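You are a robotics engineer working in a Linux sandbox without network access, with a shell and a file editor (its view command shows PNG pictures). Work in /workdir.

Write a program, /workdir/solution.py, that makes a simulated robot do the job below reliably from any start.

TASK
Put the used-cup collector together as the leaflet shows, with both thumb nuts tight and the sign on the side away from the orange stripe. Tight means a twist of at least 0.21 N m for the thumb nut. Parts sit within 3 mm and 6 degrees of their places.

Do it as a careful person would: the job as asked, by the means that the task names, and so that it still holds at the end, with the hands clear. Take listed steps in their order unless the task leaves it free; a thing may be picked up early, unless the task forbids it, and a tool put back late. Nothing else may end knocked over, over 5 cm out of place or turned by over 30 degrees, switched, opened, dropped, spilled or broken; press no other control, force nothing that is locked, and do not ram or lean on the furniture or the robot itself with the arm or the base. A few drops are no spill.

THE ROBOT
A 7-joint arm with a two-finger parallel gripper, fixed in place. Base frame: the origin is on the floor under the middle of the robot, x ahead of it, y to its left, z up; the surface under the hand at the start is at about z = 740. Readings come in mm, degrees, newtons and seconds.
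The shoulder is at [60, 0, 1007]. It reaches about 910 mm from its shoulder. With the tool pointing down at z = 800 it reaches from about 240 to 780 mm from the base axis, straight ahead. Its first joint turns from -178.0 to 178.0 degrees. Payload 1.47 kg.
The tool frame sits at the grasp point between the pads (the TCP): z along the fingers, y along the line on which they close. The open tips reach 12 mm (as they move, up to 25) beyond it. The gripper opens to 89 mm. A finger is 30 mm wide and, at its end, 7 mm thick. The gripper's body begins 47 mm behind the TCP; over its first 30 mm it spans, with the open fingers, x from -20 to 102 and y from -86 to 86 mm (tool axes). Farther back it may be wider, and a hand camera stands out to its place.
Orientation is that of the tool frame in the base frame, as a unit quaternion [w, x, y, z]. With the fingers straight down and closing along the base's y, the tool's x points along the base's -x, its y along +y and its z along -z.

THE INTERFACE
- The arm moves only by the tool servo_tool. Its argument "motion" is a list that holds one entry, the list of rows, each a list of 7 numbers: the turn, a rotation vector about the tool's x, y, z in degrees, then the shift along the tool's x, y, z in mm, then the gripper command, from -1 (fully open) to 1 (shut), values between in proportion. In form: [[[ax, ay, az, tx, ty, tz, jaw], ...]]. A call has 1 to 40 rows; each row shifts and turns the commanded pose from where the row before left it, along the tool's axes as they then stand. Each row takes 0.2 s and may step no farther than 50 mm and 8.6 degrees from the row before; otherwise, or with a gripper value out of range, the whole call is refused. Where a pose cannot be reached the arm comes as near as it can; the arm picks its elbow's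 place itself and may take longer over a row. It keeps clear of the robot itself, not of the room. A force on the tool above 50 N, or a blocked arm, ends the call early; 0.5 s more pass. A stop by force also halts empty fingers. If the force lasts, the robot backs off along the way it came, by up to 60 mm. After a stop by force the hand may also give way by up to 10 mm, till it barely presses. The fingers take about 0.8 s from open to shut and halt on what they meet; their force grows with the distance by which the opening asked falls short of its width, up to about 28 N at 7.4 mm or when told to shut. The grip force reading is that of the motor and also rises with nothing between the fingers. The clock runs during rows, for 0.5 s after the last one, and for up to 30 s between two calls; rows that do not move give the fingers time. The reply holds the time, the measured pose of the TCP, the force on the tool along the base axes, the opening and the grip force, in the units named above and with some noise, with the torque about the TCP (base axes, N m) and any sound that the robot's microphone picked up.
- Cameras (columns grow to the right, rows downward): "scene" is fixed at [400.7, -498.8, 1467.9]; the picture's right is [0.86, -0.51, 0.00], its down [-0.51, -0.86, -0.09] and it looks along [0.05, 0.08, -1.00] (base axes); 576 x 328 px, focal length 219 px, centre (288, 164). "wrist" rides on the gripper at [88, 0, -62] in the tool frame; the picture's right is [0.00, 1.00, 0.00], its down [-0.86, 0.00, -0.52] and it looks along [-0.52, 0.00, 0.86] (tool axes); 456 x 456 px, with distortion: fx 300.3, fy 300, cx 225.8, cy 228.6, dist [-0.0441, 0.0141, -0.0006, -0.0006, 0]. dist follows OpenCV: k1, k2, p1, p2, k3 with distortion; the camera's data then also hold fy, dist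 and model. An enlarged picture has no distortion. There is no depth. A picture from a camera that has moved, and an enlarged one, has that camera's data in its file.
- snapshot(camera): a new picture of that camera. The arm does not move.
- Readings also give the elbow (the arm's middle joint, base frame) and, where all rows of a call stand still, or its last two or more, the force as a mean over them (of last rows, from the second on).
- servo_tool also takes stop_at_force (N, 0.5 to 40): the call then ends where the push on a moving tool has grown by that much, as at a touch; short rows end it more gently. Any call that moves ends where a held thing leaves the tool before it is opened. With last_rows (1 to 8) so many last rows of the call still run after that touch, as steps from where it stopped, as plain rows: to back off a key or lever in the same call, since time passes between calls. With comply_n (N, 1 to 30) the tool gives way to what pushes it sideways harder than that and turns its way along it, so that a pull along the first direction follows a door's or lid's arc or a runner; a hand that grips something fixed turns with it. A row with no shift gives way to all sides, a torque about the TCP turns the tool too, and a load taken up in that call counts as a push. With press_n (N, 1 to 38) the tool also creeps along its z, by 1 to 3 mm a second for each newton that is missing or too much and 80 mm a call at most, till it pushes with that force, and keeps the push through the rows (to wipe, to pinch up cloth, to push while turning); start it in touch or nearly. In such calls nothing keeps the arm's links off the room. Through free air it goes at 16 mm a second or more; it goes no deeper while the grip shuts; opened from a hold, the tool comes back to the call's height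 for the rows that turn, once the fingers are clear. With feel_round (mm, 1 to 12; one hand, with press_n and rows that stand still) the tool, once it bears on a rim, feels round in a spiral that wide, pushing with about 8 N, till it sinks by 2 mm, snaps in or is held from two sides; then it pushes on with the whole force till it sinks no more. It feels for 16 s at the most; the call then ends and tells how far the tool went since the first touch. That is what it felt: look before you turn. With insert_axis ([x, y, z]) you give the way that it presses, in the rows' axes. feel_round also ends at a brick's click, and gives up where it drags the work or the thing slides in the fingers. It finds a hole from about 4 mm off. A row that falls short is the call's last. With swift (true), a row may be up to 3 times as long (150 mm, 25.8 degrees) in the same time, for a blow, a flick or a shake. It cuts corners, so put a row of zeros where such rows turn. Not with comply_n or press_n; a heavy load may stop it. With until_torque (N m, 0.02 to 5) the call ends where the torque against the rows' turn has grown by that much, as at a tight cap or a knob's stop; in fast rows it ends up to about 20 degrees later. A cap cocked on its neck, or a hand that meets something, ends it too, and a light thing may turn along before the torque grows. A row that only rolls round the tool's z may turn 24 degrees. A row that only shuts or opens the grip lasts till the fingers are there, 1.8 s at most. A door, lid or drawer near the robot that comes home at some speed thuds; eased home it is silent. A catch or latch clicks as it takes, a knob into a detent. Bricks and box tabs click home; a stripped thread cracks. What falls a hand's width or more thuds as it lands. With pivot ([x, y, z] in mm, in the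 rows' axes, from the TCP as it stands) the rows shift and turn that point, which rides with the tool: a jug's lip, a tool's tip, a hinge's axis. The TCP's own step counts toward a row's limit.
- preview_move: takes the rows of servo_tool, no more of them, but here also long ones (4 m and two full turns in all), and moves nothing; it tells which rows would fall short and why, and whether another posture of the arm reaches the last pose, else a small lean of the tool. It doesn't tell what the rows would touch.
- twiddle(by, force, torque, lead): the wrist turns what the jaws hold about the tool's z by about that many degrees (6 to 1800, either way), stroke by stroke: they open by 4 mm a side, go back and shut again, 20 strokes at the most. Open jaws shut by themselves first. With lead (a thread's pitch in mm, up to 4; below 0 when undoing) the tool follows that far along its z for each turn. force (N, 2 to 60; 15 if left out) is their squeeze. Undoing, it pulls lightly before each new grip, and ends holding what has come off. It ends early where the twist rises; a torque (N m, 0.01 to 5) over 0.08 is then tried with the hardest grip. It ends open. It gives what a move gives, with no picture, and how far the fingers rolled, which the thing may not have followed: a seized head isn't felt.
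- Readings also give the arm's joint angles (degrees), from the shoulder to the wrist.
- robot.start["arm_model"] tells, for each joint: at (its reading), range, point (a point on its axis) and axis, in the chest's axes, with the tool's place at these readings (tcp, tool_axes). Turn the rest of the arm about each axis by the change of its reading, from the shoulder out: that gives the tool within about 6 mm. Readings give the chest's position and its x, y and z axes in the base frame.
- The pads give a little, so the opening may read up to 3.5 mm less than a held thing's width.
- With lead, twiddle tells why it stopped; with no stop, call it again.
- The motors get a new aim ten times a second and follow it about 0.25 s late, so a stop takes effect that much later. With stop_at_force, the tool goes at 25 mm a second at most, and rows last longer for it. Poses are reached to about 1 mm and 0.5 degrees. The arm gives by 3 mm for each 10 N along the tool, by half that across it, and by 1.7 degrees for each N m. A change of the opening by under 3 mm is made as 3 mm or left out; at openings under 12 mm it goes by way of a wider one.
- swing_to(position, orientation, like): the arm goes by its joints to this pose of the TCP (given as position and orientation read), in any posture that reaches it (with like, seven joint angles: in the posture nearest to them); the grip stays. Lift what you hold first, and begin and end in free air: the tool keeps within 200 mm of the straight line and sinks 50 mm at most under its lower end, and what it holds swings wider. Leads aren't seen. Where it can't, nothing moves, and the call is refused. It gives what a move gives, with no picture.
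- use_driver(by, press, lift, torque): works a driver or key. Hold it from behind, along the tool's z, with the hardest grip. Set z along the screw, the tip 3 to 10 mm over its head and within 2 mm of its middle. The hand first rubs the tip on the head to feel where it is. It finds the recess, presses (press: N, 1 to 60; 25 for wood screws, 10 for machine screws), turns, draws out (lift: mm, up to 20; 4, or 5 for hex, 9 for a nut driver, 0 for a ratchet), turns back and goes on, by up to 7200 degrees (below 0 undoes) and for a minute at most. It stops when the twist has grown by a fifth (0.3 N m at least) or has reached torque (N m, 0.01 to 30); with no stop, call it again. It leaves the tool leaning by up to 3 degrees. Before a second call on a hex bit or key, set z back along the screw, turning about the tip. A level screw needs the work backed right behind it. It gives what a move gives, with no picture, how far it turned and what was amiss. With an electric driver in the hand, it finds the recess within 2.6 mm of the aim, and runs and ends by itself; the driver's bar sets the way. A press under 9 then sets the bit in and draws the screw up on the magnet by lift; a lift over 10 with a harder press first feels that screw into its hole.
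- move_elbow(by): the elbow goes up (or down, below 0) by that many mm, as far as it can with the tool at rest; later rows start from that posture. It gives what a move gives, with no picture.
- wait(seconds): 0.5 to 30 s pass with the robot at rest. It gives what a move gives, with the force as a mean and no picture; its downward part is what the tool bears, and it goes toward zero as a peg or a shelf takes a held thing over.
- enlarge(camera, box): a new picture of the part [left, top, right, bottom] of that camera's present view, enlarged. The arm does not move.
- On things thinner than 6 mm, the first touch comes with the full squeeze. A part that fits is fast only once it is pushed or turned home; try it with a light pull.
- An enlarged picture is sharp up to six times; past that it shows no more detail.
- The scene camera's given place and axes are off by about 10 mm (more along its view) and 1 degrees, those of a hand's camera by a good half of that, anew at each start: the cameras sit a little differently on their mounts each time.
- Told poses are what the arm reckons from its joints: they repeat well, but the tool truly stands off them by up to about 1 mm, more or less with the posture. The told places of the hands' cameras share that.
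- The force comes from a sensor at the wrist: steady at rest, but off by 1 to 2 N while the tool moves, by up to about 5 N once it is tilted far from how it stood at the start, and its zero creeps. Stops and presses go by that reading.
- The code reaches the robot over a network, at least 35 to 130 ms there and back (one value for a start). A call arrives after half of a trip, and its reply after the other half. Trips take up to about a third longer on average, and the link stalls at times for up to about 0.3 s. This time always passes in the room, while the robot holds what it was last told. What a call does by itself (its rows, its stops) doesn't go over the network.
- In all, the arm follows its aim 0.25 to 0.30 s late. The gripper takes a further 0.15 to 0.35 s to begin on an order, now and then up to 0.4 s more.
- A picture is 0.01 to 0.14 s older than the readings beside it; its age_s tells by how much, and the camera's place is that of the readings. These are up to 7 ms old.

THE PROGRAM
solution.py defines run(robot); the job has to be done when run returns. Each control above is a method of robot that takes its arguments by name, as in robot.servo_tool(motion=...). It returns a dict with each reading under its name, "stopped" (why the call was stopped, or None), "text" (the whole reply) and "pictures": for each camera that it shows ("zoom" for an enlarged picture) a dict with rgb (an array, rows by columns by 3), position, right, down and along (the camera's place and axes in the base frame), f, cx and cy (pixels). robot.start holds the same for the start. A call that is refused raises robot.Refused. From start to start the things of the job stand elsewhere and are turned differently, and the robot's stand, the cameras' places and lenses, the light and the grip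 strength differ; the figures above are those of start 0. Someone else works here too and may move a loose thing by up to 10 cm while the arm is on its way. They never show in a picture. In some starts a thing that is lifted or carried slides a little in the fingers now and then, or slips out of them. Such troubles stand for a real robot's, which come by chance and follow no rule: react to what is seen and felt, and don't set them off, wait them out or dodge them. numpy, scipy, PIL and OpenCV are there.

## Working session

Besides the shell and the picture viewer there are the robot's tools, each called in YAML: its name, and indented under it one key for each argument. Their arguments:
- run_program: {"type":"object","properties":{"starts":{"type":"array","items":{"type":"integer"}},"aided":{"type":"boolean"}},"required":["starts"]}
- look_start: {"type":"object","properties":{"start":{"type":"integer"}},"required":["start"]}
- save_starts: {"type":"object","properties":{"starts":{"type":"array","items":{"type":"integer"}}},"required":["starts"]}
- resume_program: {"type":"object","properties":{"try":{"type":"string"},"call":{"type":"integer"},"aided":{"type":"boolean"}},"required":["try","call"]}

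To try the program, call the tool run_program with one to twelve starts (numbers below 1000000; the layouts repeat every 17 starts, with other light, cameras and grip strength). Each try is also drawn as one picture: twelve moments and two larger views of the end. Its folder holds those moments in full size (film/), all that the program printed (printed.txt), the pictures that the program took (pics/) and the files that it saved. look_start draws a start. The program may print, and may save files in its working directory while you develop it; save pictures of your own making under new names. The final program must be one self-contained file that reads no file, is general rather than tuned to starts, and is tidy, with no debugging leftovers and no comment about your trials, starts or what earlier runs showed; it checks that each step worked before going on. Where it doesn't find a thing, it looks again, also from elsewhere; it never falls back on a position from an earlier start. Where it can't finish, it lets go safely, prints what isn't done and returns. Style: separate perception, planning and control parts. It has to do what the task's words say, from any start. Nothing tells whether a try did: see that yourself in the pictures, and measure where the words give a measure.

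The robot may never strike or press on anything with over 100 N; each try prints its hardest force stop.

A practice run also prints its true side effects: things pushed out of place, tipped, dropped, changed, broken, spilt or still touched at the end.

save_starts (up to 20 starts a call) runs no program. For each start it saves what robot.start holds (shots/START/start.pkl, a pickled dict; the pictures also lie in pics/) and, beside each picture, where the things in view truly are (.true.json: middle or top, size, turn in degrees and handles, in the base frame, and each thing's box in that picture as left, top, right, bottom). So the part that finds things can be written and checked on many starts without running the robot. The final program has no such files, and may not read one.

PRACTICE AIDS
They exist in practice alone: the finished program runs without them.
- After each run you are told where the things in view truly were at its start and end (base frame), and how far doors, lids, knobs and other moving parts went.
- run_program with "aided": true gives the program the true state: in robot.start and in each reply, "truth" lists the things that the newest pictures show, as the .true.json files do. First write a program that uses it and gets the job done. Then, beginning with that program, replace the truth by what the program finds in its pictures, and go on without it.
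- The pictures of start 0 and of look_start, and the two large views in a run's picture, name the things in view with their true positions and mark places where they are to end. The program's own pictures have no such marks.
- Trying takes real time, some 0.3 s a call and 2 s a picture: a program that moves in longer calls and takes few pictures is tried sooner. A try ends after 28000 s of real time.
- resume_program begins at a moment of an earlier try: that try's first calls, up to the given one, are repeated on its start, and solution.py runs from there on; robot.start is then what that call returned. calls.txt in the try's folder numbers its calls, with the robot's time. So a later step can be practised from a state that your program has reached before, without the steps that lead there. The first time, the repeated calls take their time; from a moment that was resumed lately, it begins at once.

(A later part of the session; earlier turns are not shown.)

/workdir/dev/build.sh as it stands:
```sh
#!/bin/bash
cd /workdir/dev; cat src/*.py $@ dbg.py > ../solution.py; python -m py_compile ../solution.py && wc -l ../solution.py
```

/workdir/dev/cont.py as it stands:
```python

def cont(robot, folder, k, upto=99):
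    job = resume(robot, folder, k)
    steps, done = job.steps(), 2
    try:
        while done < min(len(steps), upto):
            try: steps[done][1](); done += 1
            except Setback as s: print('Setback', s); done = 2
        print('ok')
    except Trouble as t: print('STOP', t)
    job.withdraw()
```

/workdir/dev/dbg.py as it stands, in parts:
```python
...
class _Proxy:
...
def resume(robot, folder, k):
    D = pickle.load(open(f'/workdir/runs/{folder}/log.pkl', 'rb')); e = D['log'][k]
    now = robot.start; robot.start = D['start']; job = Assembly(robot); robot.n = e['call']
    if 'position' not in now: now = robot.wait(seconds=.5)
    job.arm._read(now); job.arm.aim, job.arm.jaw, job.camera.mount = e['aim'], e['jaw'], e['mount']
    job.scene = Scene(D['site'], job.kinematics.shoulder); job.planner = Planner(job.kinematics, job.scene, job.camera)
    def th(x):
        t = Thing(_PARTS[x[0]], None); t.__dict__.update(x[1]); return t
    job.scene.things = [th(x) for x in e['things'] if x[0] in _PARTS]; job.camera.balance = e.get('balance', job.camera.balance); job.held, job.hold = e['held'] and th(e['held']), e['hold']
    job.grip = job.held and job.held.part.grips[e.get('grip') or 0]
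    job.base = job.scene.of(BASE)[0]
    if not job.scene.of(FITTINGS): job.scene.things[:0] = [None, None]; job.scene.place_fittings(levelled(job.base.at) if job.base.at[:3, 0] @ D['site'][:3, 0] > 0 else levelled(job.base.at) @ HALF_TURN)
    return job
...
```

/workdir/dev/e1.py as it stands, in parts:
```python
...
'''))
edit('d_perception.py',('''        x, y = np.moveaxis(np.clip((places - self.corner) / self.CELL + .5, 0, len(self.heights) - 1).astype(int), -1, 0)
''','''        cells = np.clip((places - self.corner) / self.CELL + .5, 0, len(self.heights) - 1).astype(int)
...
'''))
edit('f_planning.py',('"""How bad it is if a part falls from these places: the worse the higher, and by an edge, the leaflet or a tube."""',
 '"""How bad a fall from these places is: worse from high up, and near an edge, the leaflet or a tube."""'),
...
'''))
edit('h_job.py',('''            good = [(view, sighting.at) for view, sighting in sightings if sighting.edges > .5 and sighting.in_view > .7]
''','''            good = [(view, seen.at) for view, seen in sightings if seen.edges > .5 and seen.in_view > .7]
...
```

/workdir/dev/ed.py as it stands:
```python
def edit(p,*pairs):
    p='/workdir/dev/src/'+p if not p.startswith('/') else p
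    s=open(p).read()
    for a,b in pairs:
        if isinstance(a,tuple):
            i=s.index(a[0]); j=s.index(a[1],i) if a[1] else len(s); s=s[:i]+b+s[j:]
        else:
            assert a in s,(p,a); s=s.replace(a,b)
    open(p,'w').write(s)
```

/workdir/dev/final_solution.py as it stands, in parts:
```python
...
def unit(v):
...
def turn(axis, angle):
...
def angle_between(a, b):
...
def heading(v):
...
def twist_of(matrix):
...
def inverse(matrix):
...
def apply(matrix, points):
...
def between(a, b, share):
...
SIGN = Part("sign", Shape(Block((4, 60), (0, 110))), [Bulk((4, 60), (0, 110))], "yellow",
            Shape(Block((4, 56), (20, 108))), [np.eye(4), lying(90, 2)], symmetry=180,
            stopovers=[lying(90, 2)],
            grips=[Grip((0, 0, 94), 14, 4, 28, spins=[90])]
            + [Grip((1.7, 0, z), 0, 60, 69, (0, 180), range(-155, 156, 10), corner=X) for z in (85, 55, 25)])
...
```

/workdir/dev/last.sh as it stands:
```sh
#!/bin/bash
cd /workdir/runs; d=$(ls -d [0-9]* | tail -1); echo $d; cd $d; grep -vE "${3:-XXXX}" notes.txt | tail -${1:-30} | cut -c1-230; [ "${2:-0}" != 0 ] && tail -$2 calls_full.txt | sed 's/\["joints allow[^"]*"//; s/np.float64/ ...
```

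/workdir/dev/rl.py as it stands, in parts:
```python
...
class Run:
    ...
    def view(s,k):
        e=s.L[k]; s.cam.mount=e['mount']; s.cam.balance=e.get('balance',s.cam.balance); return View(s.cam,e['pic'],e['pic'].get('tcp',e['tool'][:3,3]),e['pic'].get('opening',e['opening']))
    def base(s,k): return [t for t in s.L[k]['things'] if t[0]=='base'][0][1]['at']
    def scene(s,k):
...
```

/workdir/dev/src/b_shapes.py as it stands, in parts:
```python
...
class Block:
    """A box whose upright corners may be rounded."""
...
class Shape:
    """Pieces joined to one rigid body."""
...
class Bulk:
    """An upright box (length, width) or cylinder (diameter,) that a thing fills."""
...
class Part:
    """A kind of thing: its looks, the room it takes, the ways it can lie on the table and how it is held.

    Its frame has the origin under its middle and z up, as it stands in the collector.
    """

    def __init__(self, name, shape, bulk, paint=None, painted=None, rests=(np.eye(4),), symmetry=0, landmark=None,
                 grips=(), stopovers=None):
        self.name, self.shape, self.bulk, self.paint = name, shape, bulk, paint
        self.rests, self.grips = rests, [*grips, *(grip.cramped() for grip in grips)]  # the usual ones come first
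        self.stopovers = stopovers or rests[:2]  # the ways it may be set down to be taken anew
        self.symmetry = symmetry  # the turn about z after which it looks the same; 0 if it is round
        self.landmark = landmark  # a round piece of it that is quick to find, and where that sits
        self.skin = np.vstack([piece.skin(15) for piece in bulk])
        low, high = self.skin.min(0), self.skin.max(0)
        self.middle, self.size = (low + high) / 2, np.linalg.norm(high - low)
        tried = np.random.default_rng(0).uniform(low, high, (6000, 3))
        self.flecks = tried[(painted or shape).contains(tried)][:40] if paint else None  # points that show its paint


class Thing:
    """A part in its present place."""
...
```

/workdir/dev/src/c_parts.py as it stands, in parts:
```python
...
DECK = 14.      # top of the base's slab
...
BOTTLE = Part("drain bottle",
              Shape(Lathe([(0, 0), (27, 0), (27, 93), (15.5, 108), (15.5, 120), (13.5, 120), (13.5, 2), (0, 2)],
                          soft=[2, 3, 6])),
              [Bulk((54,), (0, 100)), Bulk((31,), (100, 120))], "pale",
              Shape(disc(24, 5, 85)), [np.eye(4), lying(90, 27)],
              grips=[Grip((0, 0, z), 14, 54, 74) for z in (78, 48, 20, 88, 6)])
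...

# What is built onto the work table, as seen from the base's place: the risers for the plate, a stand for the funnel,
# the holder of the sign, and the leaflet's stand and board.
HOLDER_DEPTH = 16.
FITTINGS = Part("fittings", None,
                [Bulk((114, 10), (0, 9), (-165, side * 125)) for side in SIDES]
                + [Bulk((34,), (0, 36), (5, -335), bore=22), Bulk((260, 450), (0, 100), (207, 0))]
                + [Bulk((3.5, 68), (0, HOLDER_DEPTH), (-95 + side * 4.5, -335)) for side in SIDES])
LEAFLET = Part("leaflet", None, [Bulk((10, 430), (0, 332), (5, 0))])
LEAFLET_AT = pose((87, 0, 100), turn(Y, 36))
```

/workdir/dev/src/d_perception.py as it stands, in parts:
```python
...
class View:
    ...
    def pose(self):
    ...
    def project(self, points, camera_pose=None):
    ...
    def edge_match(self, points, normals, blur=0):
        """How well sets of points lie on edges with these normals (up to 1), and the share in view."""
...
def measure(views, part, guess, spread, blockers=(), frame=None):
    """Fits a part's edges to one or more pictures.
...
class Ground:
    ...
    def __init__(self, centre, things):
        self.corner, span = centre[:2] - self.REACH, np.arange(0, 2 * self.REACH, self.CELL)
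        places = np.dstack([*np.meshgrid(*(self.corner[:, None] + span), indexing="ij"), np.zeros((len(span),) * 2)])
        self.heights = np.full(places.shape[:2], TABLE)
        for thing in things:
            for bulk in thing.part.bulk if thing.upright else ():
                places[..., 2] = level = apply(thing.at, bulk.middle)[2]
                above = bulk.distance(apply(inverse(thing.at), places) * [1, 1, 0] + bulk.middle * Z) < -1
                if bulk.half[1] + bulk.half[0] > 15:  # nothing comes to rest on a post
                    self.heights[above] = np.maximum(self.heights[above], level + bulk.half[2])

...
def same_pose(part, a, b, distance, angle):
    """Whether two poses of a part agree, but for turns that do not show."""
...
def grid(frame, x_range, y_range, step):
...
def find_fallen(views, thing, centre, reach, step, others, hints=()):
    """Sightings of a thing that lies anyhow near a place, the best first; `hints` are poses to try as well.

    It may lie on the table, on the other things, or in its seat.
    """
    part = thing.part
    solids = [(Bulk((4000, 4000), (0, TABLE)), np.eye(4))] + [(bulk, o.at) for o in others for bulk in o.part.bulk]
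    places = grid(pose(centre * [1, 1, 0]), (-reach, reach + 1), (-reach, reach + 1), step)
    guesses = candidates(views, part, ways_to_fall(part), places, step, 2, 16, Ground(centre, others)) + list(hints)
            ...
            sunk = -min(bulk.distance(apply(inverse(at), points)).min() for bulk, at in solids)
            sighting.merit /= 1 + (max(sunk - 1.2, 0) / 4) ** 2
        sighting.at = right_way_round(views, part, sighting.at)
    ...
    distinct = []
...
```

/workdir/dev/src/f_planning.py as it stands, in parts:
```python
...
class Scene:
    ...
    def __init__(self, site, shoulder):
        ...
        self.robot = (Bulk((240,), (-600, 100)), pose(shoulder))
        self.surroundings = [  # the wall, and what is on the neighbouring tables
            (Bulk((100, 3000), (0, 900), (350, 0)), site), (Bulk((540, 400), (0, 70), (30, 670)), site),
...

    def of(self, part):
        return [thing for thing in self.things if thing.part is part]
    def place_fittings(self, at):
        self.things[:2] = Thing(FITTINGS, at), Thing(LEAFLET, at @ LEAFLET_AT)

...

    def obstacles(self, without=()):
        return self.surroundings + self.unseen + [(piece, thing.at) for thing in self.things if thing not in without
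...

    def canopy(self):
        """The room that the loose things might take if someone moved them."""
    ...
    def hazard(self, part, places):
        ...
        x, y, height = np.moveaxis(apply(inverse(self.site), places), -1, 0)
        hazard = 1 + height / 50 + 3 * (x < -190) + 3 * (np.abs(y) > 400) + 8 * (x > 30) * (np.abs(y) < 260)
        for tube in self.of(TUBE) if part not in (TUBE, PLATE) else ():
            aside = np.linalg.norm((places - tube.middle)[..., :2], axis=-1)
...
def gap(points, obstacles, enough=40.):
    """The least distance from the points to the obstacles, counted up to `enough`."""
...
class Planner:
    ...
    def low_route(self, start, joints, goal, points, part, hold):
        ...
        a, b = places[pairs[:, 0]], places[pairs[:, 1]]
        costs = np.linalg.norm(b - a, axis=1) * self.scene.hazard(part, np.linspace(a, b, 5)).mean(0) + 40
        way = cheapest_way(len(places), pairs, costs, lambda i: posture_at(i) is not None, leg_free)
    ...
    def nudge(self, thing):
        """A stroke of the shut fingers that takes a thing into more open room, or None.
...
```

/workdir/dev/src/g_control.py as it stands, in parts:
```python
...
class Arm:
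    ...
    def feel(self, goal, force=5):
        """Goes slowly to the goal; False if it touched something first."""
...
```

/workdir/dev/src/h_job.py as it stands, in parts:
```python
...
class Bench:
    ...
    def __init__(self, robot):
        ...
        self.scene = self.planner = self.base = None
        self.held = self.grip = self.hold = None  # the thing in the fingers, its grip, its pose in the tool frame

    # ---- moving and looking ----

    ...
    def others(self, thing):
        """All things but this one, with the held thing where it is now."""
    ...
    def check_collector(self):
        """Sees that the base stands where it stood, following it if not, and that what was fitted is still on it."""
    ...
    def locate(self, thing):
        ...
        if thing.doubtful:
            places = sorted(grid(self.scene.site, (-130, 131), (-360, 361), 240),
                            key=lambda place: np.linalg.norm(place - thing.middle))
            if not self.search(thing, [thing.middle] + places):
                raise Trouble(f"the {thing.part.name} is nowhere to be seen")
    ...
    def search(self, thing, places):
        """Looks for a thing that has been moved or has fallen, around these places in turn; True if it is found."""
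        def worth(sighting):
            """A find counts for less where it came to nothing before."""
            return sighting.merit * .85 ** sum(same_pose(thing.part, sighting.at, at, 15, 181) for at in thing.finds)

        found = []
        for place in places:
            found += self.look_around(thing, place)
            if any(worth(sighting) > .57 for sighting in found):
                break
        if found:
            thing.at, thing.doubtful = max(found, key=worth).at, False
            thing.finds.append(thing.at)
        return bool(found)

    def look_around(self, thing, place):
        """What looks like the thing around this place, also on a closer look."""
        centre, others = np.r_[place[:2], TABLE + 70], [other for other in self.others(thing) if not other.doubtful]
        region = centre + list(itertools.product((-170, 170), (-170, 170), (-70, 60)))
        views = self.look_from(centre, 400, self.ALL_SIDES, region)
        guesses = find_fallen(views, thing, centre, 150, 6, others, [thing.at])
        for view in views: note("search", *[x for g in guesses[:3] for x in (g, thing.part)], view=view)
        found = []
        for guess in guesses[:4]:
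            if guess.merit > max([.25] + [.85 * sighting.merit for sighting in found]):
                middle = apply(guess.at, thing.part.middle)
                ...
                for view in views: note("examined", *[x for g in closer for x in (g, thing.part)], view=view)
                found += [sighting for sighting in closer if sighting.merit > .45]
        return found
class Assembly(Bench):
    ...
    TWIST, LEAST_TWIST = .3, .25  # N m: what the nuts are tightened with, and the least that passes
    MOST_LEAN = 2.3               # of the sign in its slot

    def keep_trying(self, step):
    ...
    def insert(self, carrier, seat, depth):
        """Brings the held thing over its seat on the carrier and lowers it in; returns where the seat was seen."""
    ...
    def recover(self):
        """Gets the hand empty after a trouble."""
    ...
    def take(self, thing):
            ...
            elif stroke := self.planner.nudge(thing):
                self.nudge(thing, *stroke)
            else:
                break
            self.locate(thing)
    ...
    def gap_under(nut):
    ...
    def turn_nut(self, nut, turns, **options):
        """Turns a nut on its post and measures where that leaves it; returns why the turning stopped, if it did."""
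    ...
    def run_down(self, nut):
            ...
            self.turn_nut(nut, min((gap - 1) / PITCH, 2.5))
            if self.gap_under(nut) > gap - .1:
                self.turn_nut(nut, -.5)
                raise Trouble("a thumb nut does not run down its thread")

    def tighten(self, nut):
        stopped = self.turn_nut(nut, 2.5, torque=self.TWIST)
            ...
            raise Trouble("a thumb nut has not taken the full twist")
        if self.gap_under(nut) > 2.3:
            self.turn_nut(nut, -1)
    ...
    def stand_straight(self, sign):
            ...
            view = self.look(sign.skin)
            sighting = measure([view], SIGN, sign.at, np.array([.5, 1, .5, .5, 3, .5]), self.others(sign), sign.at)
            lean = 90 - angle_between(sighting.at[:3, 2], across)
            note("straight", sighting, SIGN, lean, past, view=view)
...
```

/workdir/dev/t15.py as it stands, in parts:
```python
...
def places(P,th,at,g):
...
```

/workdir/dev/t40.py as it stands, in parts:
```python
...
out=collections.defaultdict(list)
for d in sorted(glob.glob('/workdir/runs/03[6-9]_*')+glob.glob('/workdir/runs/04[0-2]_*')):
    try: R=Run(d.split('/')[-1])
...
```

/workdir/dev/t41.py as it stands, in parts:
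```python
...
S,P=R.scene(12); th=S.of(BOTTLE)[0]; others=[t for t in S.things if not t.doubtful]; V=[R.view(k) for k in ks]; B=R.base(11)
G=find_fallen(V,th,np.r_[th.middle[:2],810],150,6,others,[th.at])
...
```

View /tmp/m.png

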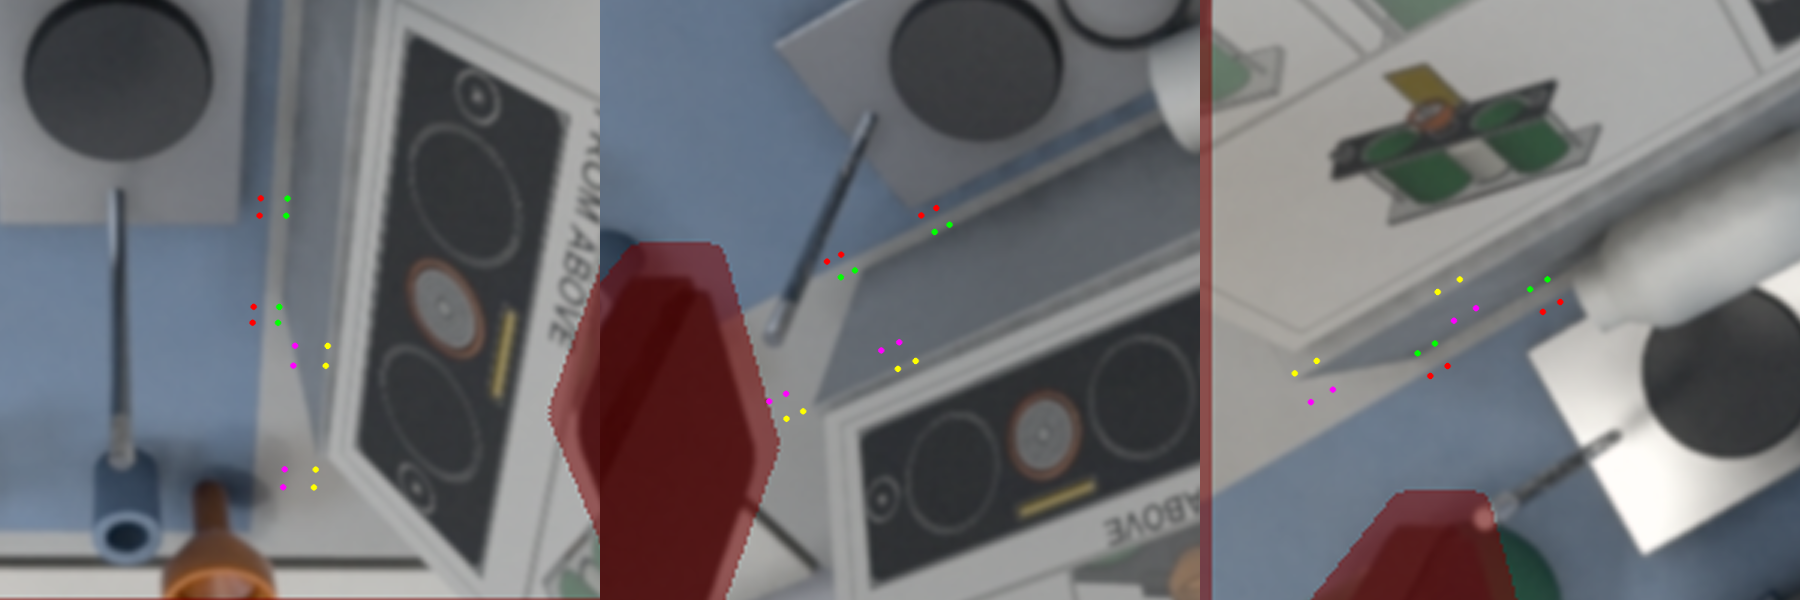

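```bash
cd /workdir/dev; cat > t43.py <<'E'
from rl import *
ST=Part('stand',Shape(Block((200,420),(0,100),(100,0))),[Bulk((200,420),(0,100),(100,0))],'neutral')
seen={}; ims=[]
for d in sorted(glob.glob('/workdir/runs/04[0-2]_*'))[::-1]+sorted(glob.glob('/workdir/runs/03[6-7]_*')):
    n=int(d.split('start')[1])%17
    if n in seen: continue
    try: R=Run(d.split('/')[-1])
    except Exception: continue
    ks=[k for k,e in enumerate(R.L) if e['tag'] in('stripe',)][:1]+[k for k,e in enumerate(R.L) if e['tag'] in('collector',)][:1]
    if len(ks)<2: continue
    seen[n]=1; S,P=R.scene(ks[-1]); v=R.view(ks[-1]); B=S.things[0].at
    xs=np.arange(60,130,.5); ys=np.arange(-200,201,4.)
    best=[]
    for a in np.arange(-8,8.1,.5):
        pts=apply(B@pose((0,0,0),turn(Z,a)),np.stack([np.c_[np.full(len(ys),x),ys,0*ys] for x in xs])); p=v.project(pts[0]); t=unit(p[-1]-p[0])
        m=v.edge_match(pts,np.tile([t[1],-t[0]],(len(ys),1)))[0]; best.append(m)
    best=np.array(best); a=best.max(1).argmax(); m=best[a]
    print(n,d[-12:],'site',B[:2,3].round(),round(heading(B[:3,0]),1),'ang',np.arange(-8,8.1,.5)[a],[(xs[i],round(float(m[i]),2)) for i in range(1,len(xs)-1) if m[i]>=m[i-1] and m[i]>m[i+1] and m[i]>.45])
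E
python t43.py | sed 's/np.float64//g' | sort -n
```

```text
0 041_start153 site [ 325. -397.] -45.0 ang 0.0 [((75.0), 0.95), ((83.5), 0.98), ((105.5), 0.99), ((109.0), 0.57), ((113.5), 0.97), ((118.0), 0.87), ((121.5), 0.71), ((123.0), 0.72), ((126.0), 0.51), ((128.0), 0.52), ((129.0), 0.52)]
1 042_start154 site [511. -99.] 0.0 ang 0.0 [((60.5), 0.83), ((62.0), 0.77), ((76.5), 0.91), ((78.0), 0.75), ((84.5), 0.94), ((86.0), 0.85), ((107.0), 0.95), ((108.5), 0.89), ((115.0), 0.98), ((116.5), 0.96), ((119.5), 0.72), ((123.0), 0.57), ((125.0), 0.65), ((127.0), 0.51), ((128.5), 0.51)]
2 042_start155 site [660. -50.] 0.0 ang 0.0 [((61.5), 0.77), ((66.5), 0.47), ((75.5), 0.93), ((77.0), 0.82), ((83.5), 0.92), ((85.0), 0.89), ((88.5), 0.68), ((89.5), 0.66), ((91.0), 0.54), ((106.5), 0.94), ((108.0), 0.91), ((111.0), 0.52), ((116.0), 0.98), ((117.5), 0.89), ((120.5), 0.84), ((124.0), 0.8), ((125.5), 0.61), ((127.0), 0.51), ((128.0), 0.5)]
3 042_start156 site [ 510. -150.] -0.0 ang 0.5 [((74.5), 0.71), ((83.0), 0.58), ((109.0), 0.93), ((119.0), 0.58), ((121.0), 0.52), ((122.5), 0.5), ((124.0), 0.51)]
4 042_start157 site [ 396. -396.] -45.0 ang 0.0 [((65.5), 0.56), ((67.0), 0.52), ((75.0), 0.92), ((76.5), 0.84), ((83.0), 0.91), ((84.5), 0.85), ((89.0), 0.61), ((105.0), 0.92), ((107.0), 0.73), ((113.0), 0.98), ((115.0), 0.96), ((118.0), 0.82), ((121.0), 0.64), ((123.0), 0.71), ((124.5), 0.5), ((126.0), 0.5), ((128.0), 0.51)]
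5 042_start158 site [460. -49.] 0.1 ang 0.0 [((75.5), 0.92), ((84.0), 0.95), ((91.0), 0.48), ((105.5), 0.95), ((113.5), 0.97), ((118.5), 0.72), ((123.0), 0.71), ((128.5), 0.52)]
6 042_start159 site [560.  49.] -0.2 ang 0.0 [((62.0), 0.68), ((75.0), 0.92), ((76.5), 0.91), ((78.0), 0.65), ((84.5), 0.95), ((86.0), 0.77), ((89.0), 0.49), ((91.0), 0.49), ((105.5), 0.96), ((107.0), 0.84), ((112.5), 0.98), ((113.5), 0.97), ((115.0), 0.79), ((117.5), 0.85), ((120.0), 0.47), ((122.0), 0.82), ((123.5), 0.67), ((124.5), 0.51), ((126.0), 0.51), ((128.0), 0.51)]
7 042_start160 site [460.  50.] -0.0 ang -1.0 [((74.5), 0.67), ((79.0), 0.51), ((80.0), 0.5), ((83.5), 0.64), ((104.0), 0.67), ((114.0), 0.98), ((119.0), 0.69), ((124.0), 0.58), ((127.0), 0.51), ((129.0), 0.52)]
8 040_start144 site [ 325. -397.] -45.1 ang 0.0 [((75.0), 0.93), ((83.5), 0.93), ((89.5), 0.55), ((106.0), 0.94), ((110.0), 0.49), ((114.5), 0.98), ((119.5), 0.88), ((123.5), 0.74), ((125.0), 0.62), ((127.5), 0.53), ((129.0), 0.53)]
9 042_start162 site [ 431. -361.] -45.1 ang 0.0 [((61.0), 0.81), ((62.5), 0.49), ((75.5), 0.94), ((77.0), 0.9), ((83.5), 0.96), ((85.0), 0.92), ((88.0), 0.49), ((89.0), 0.55), ((90.0), 0.54), ((91.5), 0.5), ((106.0), 0.97), ((107.5), 0.91), ((109.5), 0.53), ((114.0), 0.99), ((115.5), 0.98), ((119.0), 0.77), ((122.0), 0.67), ((123.5), 0.63), ((125.0), 0.51), ((127.0), 0.51), ((129.0), 0.52)]
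10 042_start163 site [ 432. -361.] -45.0 ang 0.0 [((75.0), 0.91), ((83.5), 0.95), ((106.5), 0.96), ((114.5), 0.97), ((119.5), 0.66), ((122.5), 0.48), ((124.5), 0.66), ((127.0), 0.51), ((129.0), 0.51)]
11 041_start147 site [ 359. -361.] -45.1 ang 0.0 [((65.0), 0.51), ((66.5), 0.49), ((75.0), 0.9), ((83.5), 0.9), ((88.0), 0.55), ((89.0), 0.54), ((91.5), 0.46), ((107.0), 0.92), ((111.5), 0.7), ((115.5), 0.99), ((121.0), 0.82), ((124.0), 0.68), ((125.0), 0.66), ((126.5), 0.68), ((128.5), 0.54)]
12 041_start148 site [460. -50.] 0.0 ang 0.0 [((75.0), 0.87), ((84.0), 0.95), ((105.0), 0.95), ((112.5), 0.92), ((117.5), 0.59), ((122.5), 0.62), ((125.5), 0.51), ((127.5), 0.51)]
13 041_start149 site [ 395. -466.] -45.0 ang -1.0 [((74.5), 0.73), ((80.0), 0.57), ((83.0), 0.67), ((90.5), 0.47), ((103.5), 0.49), ((104.5), 0.48), ((106.0), 0.58), ((111.0), 0.98), ((116.0), 0.78), ((120.5), 0.66), ((123.5), 0.53), ((125.0), 0.52), ((126.5), 0.53)]
14 041_start150 site [ 396. -467.] -45.1 ang 0.0 [((75.5), 0.93), ((84.0), 0.98), ((106.5), 0.98), ((114.5), 0.97), ((119.0), 0.72), ((122.0), 0.6), ((124.5), 0.69), ((125.5), 0.55), ((127.0), 0.53), ((129.0), 0.54)]
15 041_start151 site [ 325. -467.] -45.0 ang 0.0 [((65.5), 0.6), ((66.5), 0.6), ((75.0), 0.9), ((83.0), 0.67), ((88.0), 0.65), ((89.5), 0.65), ((104.5), 0.69), ((108.0), 0.77), ((113.0), 0.99), ((118.0), 0.85), ((121.0), 0.7), ((123.0), 0.65), ((125.0), 0.55), ((127.0), 0.54), ((128.5), 0.52)]
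16 041_start152 site [ 431. -431.] -45.0 ang 0.0 [((61.0), 0.82), ((62.5), 0.71), ((75.5), 0.89), ((77.0), 0.81), ((83.0), 0.91), ((85.0), 0.9), ((86.5), 0.58), ((89.5), 0.53), ((91.0), 0.5), ((110.0), 0.97), ((112.0), 0.96), ((113.5), 0.67), ((121.5), 0.62), ((123.0), 0.54), ((126.0), 0.55), ((127.5), 0.53)]
```

```bash
cd /workdir/dev; python - <<'E'
from ed import edit
edit('c_parts.py',("Bulk((260, 450), (0, 100), (207, 0))","Bulk((260, 450), (0, 100), (210, 0))"))
edit('d_perception.py',("max(sunk - 1.2, 0)","max(sunk - part.size / 35, 0)"))
E
cat >> t41.py <<'E'
th.at=G[0].at; th.seat=B@pose((0,0,DECK)); th.doubtful=False
for f in ('grasp','stopover','nudge'):
    t0=time.time(); r=getattr(P,f)(*([th,th.seat] if f=='grasp' else [th])); print(f,r is not None,round(time.time()-t0))
    if r and f=='nudge': print(twist_of(inverse(S.site)@r[0]),S.site[:3,:3].T@r[1],r[2])
    if r and f=='grasp': print(BOTTLE.grips.index(r[0]),inverse(S.site)@th.at@r[2]@r[1])
E
python t41.py | sed 's/np.float64//g'
```

```text
['search', 'search', 'search', 'search']
0.76 e0.76 c0.69 v0.88 [61.2  64.57 44.44] [0.04 1.   0.09] paint [(1.0), (1.0), (1.0), (1.0)] [('fittings', (-4.2)), ('base', (-2.3))]
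0.41 e0.41 c0.42 v1.00 [46.77 64.3  50.41] [ 0.01 -1.   -0.07] paint [(0.85), (0.78), (0.85), (0.9)] []
0.37 e0.43 c0.25 v0.71 [118.04  74.37 138.68] [0.   0.95 0.31] paint [(0.8), (0.82), (0.85), (0.8)] [('fittings', (-5.7)), ('leaflet', (-4.7))]
0.34 e0.34 c0.45 v1.00 [ 8.81  7.75 78.34] [ 0.05 -0.01  1.  ] paint [(1.0), (0.7), (0.75), (0.9)] []
0.32 e0.47 c0.31 v0.99 [ 4.36 24.15 64.15] [ 0.   -0.39 -0.92] paint [(0.57), (0.82), (0.57), (0.75)] [('base', (-6.8))]
0.32 e0.32 c0.29 v1.00 [-7.22 -6.92 74.04] [-0.25 -0.28  0.93] paint [(0.98), (0.7), (0.95), (0.72)] [('base', (-6.0))]
grasp False 8
stopover False 18
nudge True 16
[  59.96   64.83   98.02    0.8  -178.69    3.81] [ 0. 70.  0.] True
```

```bash
cd /workdir/dev; echo OLD; python t22.py 1 9 2>&1 | cut -c1-200 & 
wait
python - <<'E'
from ed import edit
edit('f_planning.py',
('''        hazard = 1 + height / 50 + 3 * (x < -190) + 3 * (np.abs(y) > 400) + 8 * (x > 30) * (np.abs(y) < 260)
''','''        rolls = 1.3 * np.maximum(height, 0) + 15
        hazard = (.2 + height / 200 + 10 * np.exp(-(x + 255) / rolls) + 3 * np.exp((np.abs(y) - 470) / rolls)
                  + 8 * (x > 30) * (np.abs(y) < 260))
'''),
("np.linspace(a, b, 5)).mean(0) + 40","np.linspace(a, b, 5)).mean(0) + 25"))
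E
echo NEW; python t22.py 1 > /tmp/a.txt 2>&1 & python t22.py 9 > /tmp/b.txt 2>&1; wait; cat /tmp/a.txt /tmp/b.txt | cut -c1-260
```

```text
OLD
layout 1
   bottle 2s (119,-298,39|104) (34,-279,39|99) (0,-209,39|102) (-105,-174,39|97) (-70,-69,59|110) (0,0,39|122)
   p tube 1s (-111,303,39|-18) (-140,197,43|17) (-140,93,43|53) (-105,-11,59|94) (-70,-81,44|94) (0,-81,43|98)
   p tube 1s (56,340,39|39) (0,256,43|94) (-70,186,44|128) (-70,116,44|126) (-35,81,44|120) (0,81,43|120)
    plate 1s (-165,0,49|70) (-140,0,134|72) (-105,0,170|73) (-70,0,184|75) (0,0,184|77)
   mb nut 1s (-196,-220,39|116) (-175,-216,39|115) (-105,-216,134|-35) (-35,-181,184|-64) (0,-146,184|-58)
   mb nut 2s (-162,-337,40|127) (-140,-237,39|122) (-140,-132,39|116) (-140,-27,39|115) (-140,77,94|122) (-105,146,170|127) (-35,181,184|131) (0,146,184|125)
   funnel 3s (-24,-354,38|-55) (-35,-349,39|-56) (-35,-279,39|-16) (-70,-244,59|7) (-140,-174,94|40) (-105,-69,135|100) (-70,-34,169|115) (-35,0,183|121) (0,0,184|122)
   rainer 2s (-46,-245,40|14) (-140,-209,59|33) (-140,-104,94|66) (-105,-34,170|98) (-70,0,215|105) (0,0,216|107)
   sign 2s (-94,-334,39|39) (-95,-244,39|45) (-95,-139,39|55) (-95,-69,134|64) (-60,0,204|75) (9,0,249|77) (44,0,204|78) (44,0,181|78)
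layout 9
   bottle 1s (14,-289,39|119) (-35,-209,39|113) (-105,-139,39|109) (-70,-69,59|111) (0,0,39|120)
   p tube 1s (-132,369,39|120) (-105,267,43|121) (-105,162,43|124) (-105,57,60|124) (-105,-46,44|117) (-35,-81,44|113) (0,-81,43|113)
   p tube 1s (89,327,39|115) (0,256,43|126) (-70,186,44|130) (-70,116,59|123) (-35,81,44|117) (0,81,43|116)
    plate 2s (-133,57,49|-82) (-133,57,134|-82) (-105,34,184|-84) (0,0,184|-89)
   mb nut 1s (-217,-163,39|-111) (-175,-181,59|-96) (-140,-181,134|-74) (-35,-181,184|-49) (0,-146,184|-45)
   mb nut 3s (-183,-236,39|-104) (-175,-132,39|-79) (-175,-27,39|-50) (-175,76,39|-24) (-175,146,59|-11) (-140,181,134|-6) (-35,181,184|-8) (0,146,184|-13)
   funnel 2s (144,-291,39|104) (69,-279,39|100) (0,-245,39|98) (-69,-209,40|96) (-140,-139,59|101) (-105,-69,135|116) (-70,-35,169|123) (-35,0,184|128) (0,0,184|128)
   rainer 1s (-108,-197,39|124) (-140,-139,59|114) (-105,-69,134|102) (-105,-34,169|101) (-70,0,216|105) (0,0,215|105)
   sign 2s (-94,-334,39|52) (-95,-244,39|60) (-95,-139,39|72) (-95,-69,134|81) (-60,0,204|90) (9,0,249|90) (44,0,204|90) (44,0,181|90)
NEW
layout 1
   bottle 2s (119,-298,39|104) (34,-279,39|99) (0,-209,39|102) (-70,-174,39|100) (-105,-104,39|104) (-70,-34,39|115) (-35,0,39|121) (0,0,39|122)
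   p tube 1s (-111,303,39|-18) (-70,197,44|21) (-70,127,44|53) (-70,93,44|69) (-105,-11,59|94) (-70,-81,44|94) (0,-81,43|98)
   p tube 1s (56,340,39|39) (0,256,43|94) (-70,186,44|128) (-70,116,44|126) (-35,81,44|120) (0,81,43|120)
    plate 2s (-165,0,49|70) (-140,0,134|72) (-105,0,170|73) (-70,0,184|75) (0,0,184|77)
   mb nut 1s (-196,-220,39|116) (-140,-216,59|35) (-35,-251,94|-69) (0,-216,169|-65) (0,-181,184|-62) (0,-146,184|-58)
   mb nut 3s (-162,-337,40|127) (-140,-237,39|122) (-140,-132,39|116) (-140,-27,39|115) (-140,42,39|119) (-140,111,39|126) (-140,181,39|138) (-105,251,39|147) (-70,251,94|143) (-35,251,94|140) (0,181,184|130) (0,146,184|125)
   funnel 2s (-24,-354,38|-55) (-35,-349,39|-56) (-35,-279,39|-16) (-70,-244,59|7) (-140,-209,39|23) (-140,-139,59|56) (-105,-69,135|100) (-70,-34,169|115) (-35,0,183|121) (0,0,184|122)
   rainer 3s (-46,-245,40|14) (-105,-209,94|31) (-105,-104,134|74) (-105,-69,170|87) (-70,-34,215|100) (-35,0,215|106) (0,0,216|107)
   sign 3s (-94,-334,39|39) (-60,-279,39|45) (-95,-174,39|52) (-95,-69,39|64) (-95,-34,134|69) (-60,0,204|75) (9,0,249|77) (44,0,204|78) (44,0,181|78)
layout 9
   bottle 1s (14,-289,39|119) (-35,-209,39|113) (-70,-174,39|110) (-105,-104,39|111) (-70,-34,39|116) (-35,0,39|120) (0,0,39|120)
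   p tube 1s (-132,369,39|120) (-70,267,43|121) (-70,162,43|124) (-105,57,60|124) (-105,-46,44|117) (-35,-81,44|113) (0,-81,43|113)
   p tube 1s (89,327,39|115) (0,256,43|126) (-70,186,44|130) (-70,116,59|123) (-35,81,44|117) (0,81,43|116)
    plate 2s (-133,57,49|-82) (-133,57,134|-82) (-105,34,169|-84) (-70,34,184|-84) (0,0,184|-89)
   mb nut 2s (-217,-163,39|-111) (-210,-181,59|-113) (-140,-181,94|-74) (-70,-181,169|-51) (-35,-181,184|-49) (0,-146,184|-45)
   mb nut 2s (-183,-236,39|-104) (-175,-132,39|-79) (-175,-27,39|-50) (-175,76,39|-24) (-175,146,39|-11) (-140,216,39|-3) (-35,251,40|-1) (0,251,59|-3) (0,216,169|-6) (0,181,184|-9) (0,146,184|-13)
   funnel 1s (144,-291,39|104) (69,-279,39|100) (0,-245,39|98) (-69,-209,40|96) (-140,-139,39|100) (-139,-69,40|110) (-105,-34,135|121) (-70,0,169|128) (-35,0,184|128) (0,0,184|128)
   rainer 2s (-108,-197,39|124) (-140,-139,59|114) (-105,-69,134|102) (-105,-34,169|101) (-70,0,216|105) (0,0,215|105)
   sign 3s (-94,-334,39|52) (-95,-244,39|60) (-95,-139,39|72) (-95,-69,39|81) (-95,-34,134|86) (-60,0,204|90) (9,0,249|90) (44,0,204|90) (44,0,181|90)
```

```bash
cd /workdir/dev; python - <<'E'
from ed import edit
edit('f_planning.py',
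(("        self.surroundings = [  # the wall","    def of(self, part):"),
'''        self.walls = [(Bulk((100, 3000), (0, 900), (350, 0)), site), (Bulk((220, 400), (0, 370), (190, 670)), site)]
        self.neighbours = [(Bulk((540, 400), (0, 70), (30, 670)), site),  # the low things on the next tables
                           (Bulk((540, 400), (0, 40), (30, -680)), site)]

'''),
(("    def obstacles(self, without=()):","    def canopy(self):"),
'''    def strayed(self, place):
        """Whether a place is on one of the next tables, or at their border."""
        return gap(place[None], self.neighbours) < 25

    def obstacles(self, without=()):
        """All that is in the way of reaching for these things; one that has strayed is reached for by feel."""
        neighbours = [] if any(self.strayed(thing.middle) for thing in without) else self.neighbours
        return self.walls + neighbours + self.unseen + [(piece, thing.at) for thing in self.things
                                                        if thing not in without for piece in thing.part.bulk]

'''))
edit('h_job.py',
('''        self.held = self.grip = self.hold = None  # the thing in the fingers, its grip, its pose in the tool frame
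''','''        self.held = self.grip = self.hold = None  # the thing in the fingers, its grip, its pose in the tool frame
        self.patience = 90                        # how many more places it will search for things that have left theirs
'''),
('''            places = sorted(grid(self.scene.site, (-130, 131), (-360, 361), 240),
                            key=lambda place: np.linalg.norm(place - thing.middle))
''','''            places = sorted(grid(self.scene.site, (-130, 131), (-600, 601), 240),
                            key=lambda place: (self.scene.strayed(place), np.linalg.norm(place - thing.middle)))
'''),
(("        def worth(sighting):","    def look_around("),
'''        def worth(sighting):
            """A find counts for less among other people's things, and where it came to nothing before."""
            doubts = sum(same_pose(thing.part, sighting.at, at, 15, 181) for at in thing.finds)
            return sighting.merit * .93 ** (doubts + self.scene.strayed(apply(sighting.at, thing.part.middle)))

        found = []
        for place in places[:self.patience]:
            self.patience -= 1
            found += [sighting for sighting in self.look_around(thing, place) if worth(sighting) > .5]
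            if any(worth(sighting) > .57 for sighting in found):
                break
        if found:
            thing.at, thing.doubtful = max(found, key=worth).at, False
            thing.finds.append(thing.at)
        return bool(found)

'''),
("found += [sighting for sighting in closer if sighting.merit > .45]","found += closer"),
("if guess.merit > max([.25] + [.85 * sighting.merit for sighting in found]):","if guess.merit > max([.25] + [.85 * sighting.merit for sighting in found if sighting.merit > .5]):"),
('''    MOST_LEAN = 2.3               # of the sign in its slot
''','''    MOST_GAP = 3.3                # that a picture may show under a nut which is down
    MOST_LEAN = 2.3               # of the sign in its slot
'''),
('''            if self.gap_under(nut) > gap - .1:
                self.turn_nut(nut, -.5)
''','''            if self.gap_under(nut) > gap - .1:
                if gap < self.MOST_GAP:
                    return
                self.turn_nut(nut, -.5)
'''),
("if self.gap_under(nut) > 2.3:","if self.gap_under(nut) > self.MOST_GAP:"),
('''            sighting = measure([view], SIGN, sign.at, np.array([.5, 1, .5, .5, 3, .5]), self.others(sign), sign.at)
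''','''            guesses = [sign.at @ pose(rotation=turn(Y, angle)) for angle in (-3.5, 0, 3.5)]
            sighting = max((measure([view], SIGN, guess, np.array([.7, 1, .5, .5, 2, .5]), self.others(sign), sign.at)
                            for guess in guesses), key=lambda other: other.merit)
'''))
E
grep -n "surroundings" src/*.py *.py | head
cat > t44.py <<'E'
from rl import *
rows=[]
for d in sorted(glob.glob('/workdir/runs/03[5-9]_*')+glob.glob('/workdir/runs/04[0-2]_*')):
    try: R=Run(d.split('/')[-1])
    except Exception as e: continue
    for k,e in enumerate(R.L):
        if e['tag']!='straight': continue
        S,P=R.scene(k); sign=S.of(SIGN)[0]; oth=[t for t in S.things if t is not sign]; v=R.view(k); ac=sign.at[:3,0]
        ss=[measure([v],SIGN,sign.at@pose(rotation=turn(Y,a)),np.array([.7,1,.5,.5,2,.5]),oth,sign.at) for a in (-3.5,0,3.5)]
        b=max(ss,key=lambda s:s.merit); old=90-angle_between(e['items'][0][1][:3,2],ac); new=90-angle_between(b.at[:3,2],ac)
        rows.append((b.merit,abs(new-old)))
        if abs(new-old)>.3 or b.merit<.68: print(d[-12:],k,'old %.1f new %.1f m%.2f'%(old,new,b.merit),['%.1f/%.2f'%(90-angle_between(s.at[:3,2],ac),s.merit) for s in ss])
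print(len(rows),np.percentile(rows,[0,5,50,95,100],axis=0))
E
python t44.py
```

```text
final_solution.py:976:        self.surroundings = [  # the wall, and what is on the neighbouring tables
final_solution.py:998:        return self.surroundings + self.unseen + [(piece, thing.at) for thing in self.things if thing not in without
035_start116 124 old 3.6 new 3.6 m0.66 ['3.6/0.66', '3.6/0.65', '3.6/0.65']
035_start118 122 old 3.8 new 3.8 m0.67 ['3.8/0.67', '3.8/0.67', '3.8/0.67']
035_start118 124 old 3.8 new 3.8 m0.68 ['3.8/0.68', '3.8/0.68', '3.8/0.68']
042_start155 175 old -0.9 new -3.8 m0.85 ['-3.8/0.85', '-3.8/0.85', '-0.8/0.55']
042_start156 118 old 3.9 new 3.9 m0.68 ['-0.7/0.32', '3.9/0.68', '3.9/0.68']
042_start156 121 old 3.9 new 3.9 m0.67 ['-1.1/0.29', '3.9/0.67', '3.9/0.67']
77 [[0.66 0.  ]
 [0.68 0.  ]
 [0.82 0.  ]
 [0.9  0.01]
 [0.93 2.95]]
```

```bash
cd /workdir/dev; python - <<'E'
from ed import edit
edit('h_job.py',
("self.patience = 90                        # how","self.patience = 60                        # how"),
('''            places = sorted(grid(self.scene.site, (-130, 131), (-600, 601), 240),
''','''            anew = np.random.default_rng(self.patience).uniform(-35, 35, 3) * [1, 1, 0]  # other viewpoints each time
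            places = sorted(grid(self.scene.site, (-130, 131), (-600, 601), 240) + anew,
'''))
E
cat cont.py > x.py; echo "def experiment(robot): cont(robot,'042_start160',10,3)" >> x.py; ./build.sh x.py
```

```text
2183 ../solution.py
```

resume_program:
  try: "042_start160"
  call: 73

```text
start 160: the program ran to its end; ended at 2040 s after 778 calls; force stops 0; side effects: none; picture: runs/043_start160/film.png
truly, at the start (base frame, mm): drain bottle middle [453.0, -208.0, 800.0], turned -87.0 degrees; top plate middle [295.0, 50.0, 761.0], turned -90.0 degrees; cup tube middle [275.0, 349.0, 805.0], turned 141.0 degrees; cup tube middle [419.0, 308.0, 805.0], turned 11.0 degrees; drain funnel middle [510.0, -299.0, 775.0], turned 178.0 degrees; strainer middle [314.0, -206.0, 752.0], turned -28.0 degrees; cup sign middle [366.0, -285.0, 795.0], turned -90.0 degrees; thumb nut middle [237.0, -155.0, 747.0], turned 105.0 degrees; thumb nut middle [321.0, -286.0, 747.0], turned 69.0 degrees; cup collector leaflet middle [645.0, 48.0, 973.0], turned -91.0 degrees; cup collector base middle [460.0, 50.0, 824.0], turned -90.0 degrees
truly, at the end (base frame, mm): drain bottle middle [460.0, 74.0, 814.0], turned -141.0 degrees; top plate middle [295.0, 50.0, 761.0], turned -90.0 degrees; cup tube middle [275.0, 349.0, 805.0], turned 141.0 degrees; cup tube middle [419.0, 308.0, 805.0], turned 11.0 degrees; drain funnel middle [510.0, -299.0, 775.0], turned 178.0 degrees; strainer middle [314.0, -206.0, 752.0], turned -28.0 degrees; cup sign middle [366.0, -285.0, 795.0], turned -90.0 degrees; thumb nut middle [237.0, -155.0, 747.0], turned 105.0 degrees; thumb nut middle [321.0, -286.0, 747.0], turned 69.0 degrees; cup collector leaflet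 middle [647.0, 48.0, 973.0], turned -91.0 degrees; cup collector base middle [460.0, 74.0, 824.0], turned -87.0 degrees
Trying again: there is no way to take the drain bottle.
ok
real 2106 s, cpu 1208 s
```

```bash
cd /workdir/runs/043_start160; grep -v -E "search:" notes.txt | cut -c1-190 | head -70
```

```text
0/164 collector: base m0.84 e0.84 v0.99 at[ 0.2 -0.3  0. ] tilt0.0 [ 0.19 -0.31  0.   -0.   -0.   -0.08]
1/169 locate: drain bottle m0.12 e0.21 v0.18 at[58.5 -7.4 27.7] tilt90.4
6/204 examined: drain bottle m0.80 e0.80 v0.75 at[52.4 -3.5 39.4] tilt84.7
9/211 stroke: None
10/214 pushed: drain bottle True [ 0.52 70.    0.  ] [ 0.13 71.12  0.07] None
15/253 examined: drain bottle m0.35 e0.35 v0.95 at[ 0.3 -0.2 10.2] tilt2.3
18/266 examined: drain bottle m0.32 e0.33 v0.91 at[ -2.   61.8 113. ] tilt141.7
21/279 examined: drain bottle m0.38 e0.38 v1.00 at[ 0.  -0.4 15.4] tilt10.2
24/295 examined: drain bottle m0.31 e0.31 v0.94 at[-16.3  54.4 100.9] tilt128.5
31/328 examined: drain bottle m0.76 e0.77 v0.79 at[56.3  1.6 39.1] tilt85.4
34/335 stroke: stopped in row 12: the force on the tool
35/338 pushed: drain bottle False [ 0.52 70.    0.  ] [ 0.74 34.89 -0.94] None
40/380 examined: drain bottle m0.76 e0.76 v0.70 at[56.   5.2 39.2] tilt85.3
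43/387 stroke: None
44/390 pushed: drain bottle False [ 0.52 70.    0.  ] [ 0.88 67.33  1.11] None
49/431 examined: drain bottle m0.76 e0.76 v0.69 at[56.4 46.9 43.6] tilt87.5
52/438 stroke: None
53/441 pushed: drain bottle False [ 0.52 70.    0.  ] [ 0.68 66.43  0.86] None
58/478 examined: drain bottle m0.31 e0.32 v0.58 at[106.8 116.5 125.8] tilt89.9
61/492 examined: drain bottle m0.36 e0.46 v0.55 at[112.7 189.9 132.8] tilt93.9
64/506 examined: drain bottle m0.34 e0.34 v0.97 at[ 1.  -0.6 12.4] tilt15.3
67/519 examined: drain bottle m0.31 e0.31 v1.00 at[ 5.  -7.1 13.4] tilt36.2
74/556 examined: drain bottle m0.78 e0.78 v0.75 at[ 55.2 110.1  38.6] tilt88.9
77/564 stroke: None
78/567 pushed: drain bottle True [ 0.52 70.    0.  ] [-0.3  70.65 11.69] None
83/607 examined: drain bottle m0.77 e0.77 v0.60 at[ 55.2 110.4  40.8] tilt90.3
86/616 stroke: None
87/619 pushed: drain bottle True [ 0.52 70.    0.  ] [ 0.8  70.17  0.17] None
92/657 examined: drain bottle m0.34 e0.39 v0.60 at[113.3  90.2 134.7] tilt85.9
95/669 examined: drain bottle m0.38 e0.40 v0.56 at[113.7 191.2 140.5] tilt98.5
98/681 examined: drain bottle m0.45 e0.46 v0.66 at[104.4  79.  138.6] tilt99.5
105/715 examined: drain bottle m0.82 e0.82 v0.82 at[ 56.2 169.   45.5] tilt102.2
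108/715 TROUBLE: there is no way to take the drain bottle
109/729 in hand: drain bottle m0.04 e0.08 v0.86 at[  -6.7 -257.6   13.4] tilt0.4 [  0.01   0.1  -11.92  -0.08   0.22  -0.  ] 88.80
110/731 lowered: [   0.45    0.11   -3.21    0.01    0.17 -165.08] None
111/738 collector: base m0.86 e0.86 v0.83 at[ 0.2 22.7 -0. ] tilt0.0 [ 0.16 22.69 -0.02  0.    0.    2.5 ]
116/766 examined: drain bottle m0.76 e0.76 v0.82 at[ 62.1 143.9  43.4] tilt101.5
119/766 stopover: drain bottle [ 60.52 316.88  26.2    2.24  90.07  -2.34]
120/772 before grasp: drain bottle m0.87 e0.87 v0.82 at[ 61.7 143.4  44.9] tilt102.1 [ 17.07   0.    87.    -0.   -90.    -0.  ]
121/775 grip: 54.00
122/779 in hand: drain bottle m0.86 e0.86 v0.68 at[ 62.2 143.   84.9] tilt102.3 [ 0.26 -0.17 -0.07 -0.09 -0.76  0.38] 54.00
123/785 in hand: drain bottle m0.88 e0.88 v0.77 at[ 60.3 316.7  51.2] tilt90.1 [ 0.17  0.08 -0.03  0.   -0.21  0.03] 54.00
124/787 lowered: [  -0.9     0.28    0.17    0.1    -0.42 -179.88] stopped in row 7: the force on the tool 
129/818 examined: drain bottle m0.87 e0.87 v1.00 at[ 60.7 319.   26.4] tilt90.0
132/823 before grasp: drain bottle m0.76 e0.76 v1.00 at[ 60.1 318.9  26.3] tilt89.8 [   7.58    0.     50.76   -0.   -110.     -0.  ]
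133/826 grip: 53.20
134/830 in hand: drain bottle m0.77 e0.77 v0.88 at[ 60.3 319.1  65.8] tilt89.9 [ 0.09 -0.07  0.37 -0.   -0.35 -0.14] 53.20
135/839 in hand: drain bottle m0.85 e0.85 v0.89 at[-0.3 -0.  40.2] tilt0.4 [-0.12 -0.01  0.    0.05  0.1  -0.  ] 53.20
136/839 carrier: base m0.57 e0.93 v0.22 at[-0.9  1.3 -0.1] tilt0.0 [-0.92  1.29 -0.14  0.04  0.    0.06]
137/841 lowered: [  0.28   0.16   0.02  -0.3    0.08 134.87] stopped in row 8: the force on the tool 
138/845 fitted: drain bottle m0.85 e0.85 v1.00 at[-0.5  1.5 14.1] tilt0.2 [ 0.42  0.24  0.24 -0.19 -0.12 -0.  ]
139/845 done: drain bottle
```

```bash
cd /workdir/dev; python - <<'E'
from ed import edit
edit('c_parts.py',
('''                + [Bulk((34,), (0, 36), (5, -335), bore=22), Bulk((260, 450), (0, 100), (210, 0))]
''','''                + [Bulk((34,), (0, 36), (5, -335), bore=22)]
'''),
('''LEAFLET = Part(''','''STAND = Part("leaflet stand", None, [Bulk((260, 450), (0, 100), (210, 0))])
LEAFLET = Part('''),
('''# What is built onto the work table, as seen from the base's place: the risers for the plate, a stand for the funnel,
# the holder of the sign, and the leaflet's stand and board.''','''# What else is on the work table, as seen from the base's place: the risers for the plate, a stand for the funnel and
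# the holder of the sign; the leaflet's stand and board.'''))
edit('f_planning.py',("self.things[:2] = Thing(FITTINGS, at), Thing(LEAFLET, at @ LEAFLET_AT)","self.things[:3] = Thing(FITTINGS, at), Thing(STAND, at), Thing(LEAFLET, at @ LEAFLET_AT)"))
edit('d_perception.py',("for bulk in thing.part.bulk if thing.upright else ():","for bulk in thing.part.bulk if thing.upright and thing.part is not STAND else ():"))
edit('h_job.py',
('''        guesses = find_fallen(views, thing, centre, 150, 6, others, [thing.at])
''','''        hints = [thing.at] + [between(at, thing.at, share) for at in thing.finds[-1:] for share in (0, .3, .6)]
        guesses = find_fallen(views, thing, centre, 150, 6, others, hints)
'''),
('''                self.nudge(thing, *stroke)
''','''                self.nudge(thing, *stroke)
                self.check_collector()
'''))
edit('/workdir/dev/dbg.py',("    if not job.scene.of(FITTINGS):","    if job.scene.of(FITTINGS) and not job.scene.of(STAND): job.scene.things.insert(1, Thing(STAND, job.scene.things[0].at))\n    if not job.scene.of(FITTINGS):"))
edit('/workdir/dev/rl.py',("        s.cam.mount=e['mount']\n        return S","        if not S.of(STAND): S.things.insert(1,Thing(STAND,S.things[0].at))\n        s.cam.mount=e['mount']\n        return S"))
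edit('/workdir/dev/cont.py',("    try:\n        while","    try:\n        if job.held and job.arm.opening < 1: job.recover()\n        while"))
E
python t41.py | sed 's/np.float64//g' | head -4 | cut -c1-120
cat cont.py > x.py; echo "def experiment(robot): cont(robot,'042_start162',68,6)" >> x.py; ./build.sh x.py
```

```text
['search', 'search', 'search', 'search']
0.76 e0.76 c0.70 v0.88 [61.26 64.56 44.44] [0.04 1.   0.09] paint [(1.0), (1.0), (1.0), (1.0)] [('leaflet stand', (-4.2)
0.42 e0.42 c0.48 v1.00 [46.59 64.03 49.31] [ 0.01 -1.   -0.04] paint [(0.85), (0.78), (0.88), (0.9)] []
0.36 e0.36 c0.41 v1.00 [ 4.34 27.15 77.8 ] [-0.02  0.36  0.93] paint [(0.88), (0.88), (0.62), (0.9)] [('base', (-2.2))]
2188 ../solution.py
```

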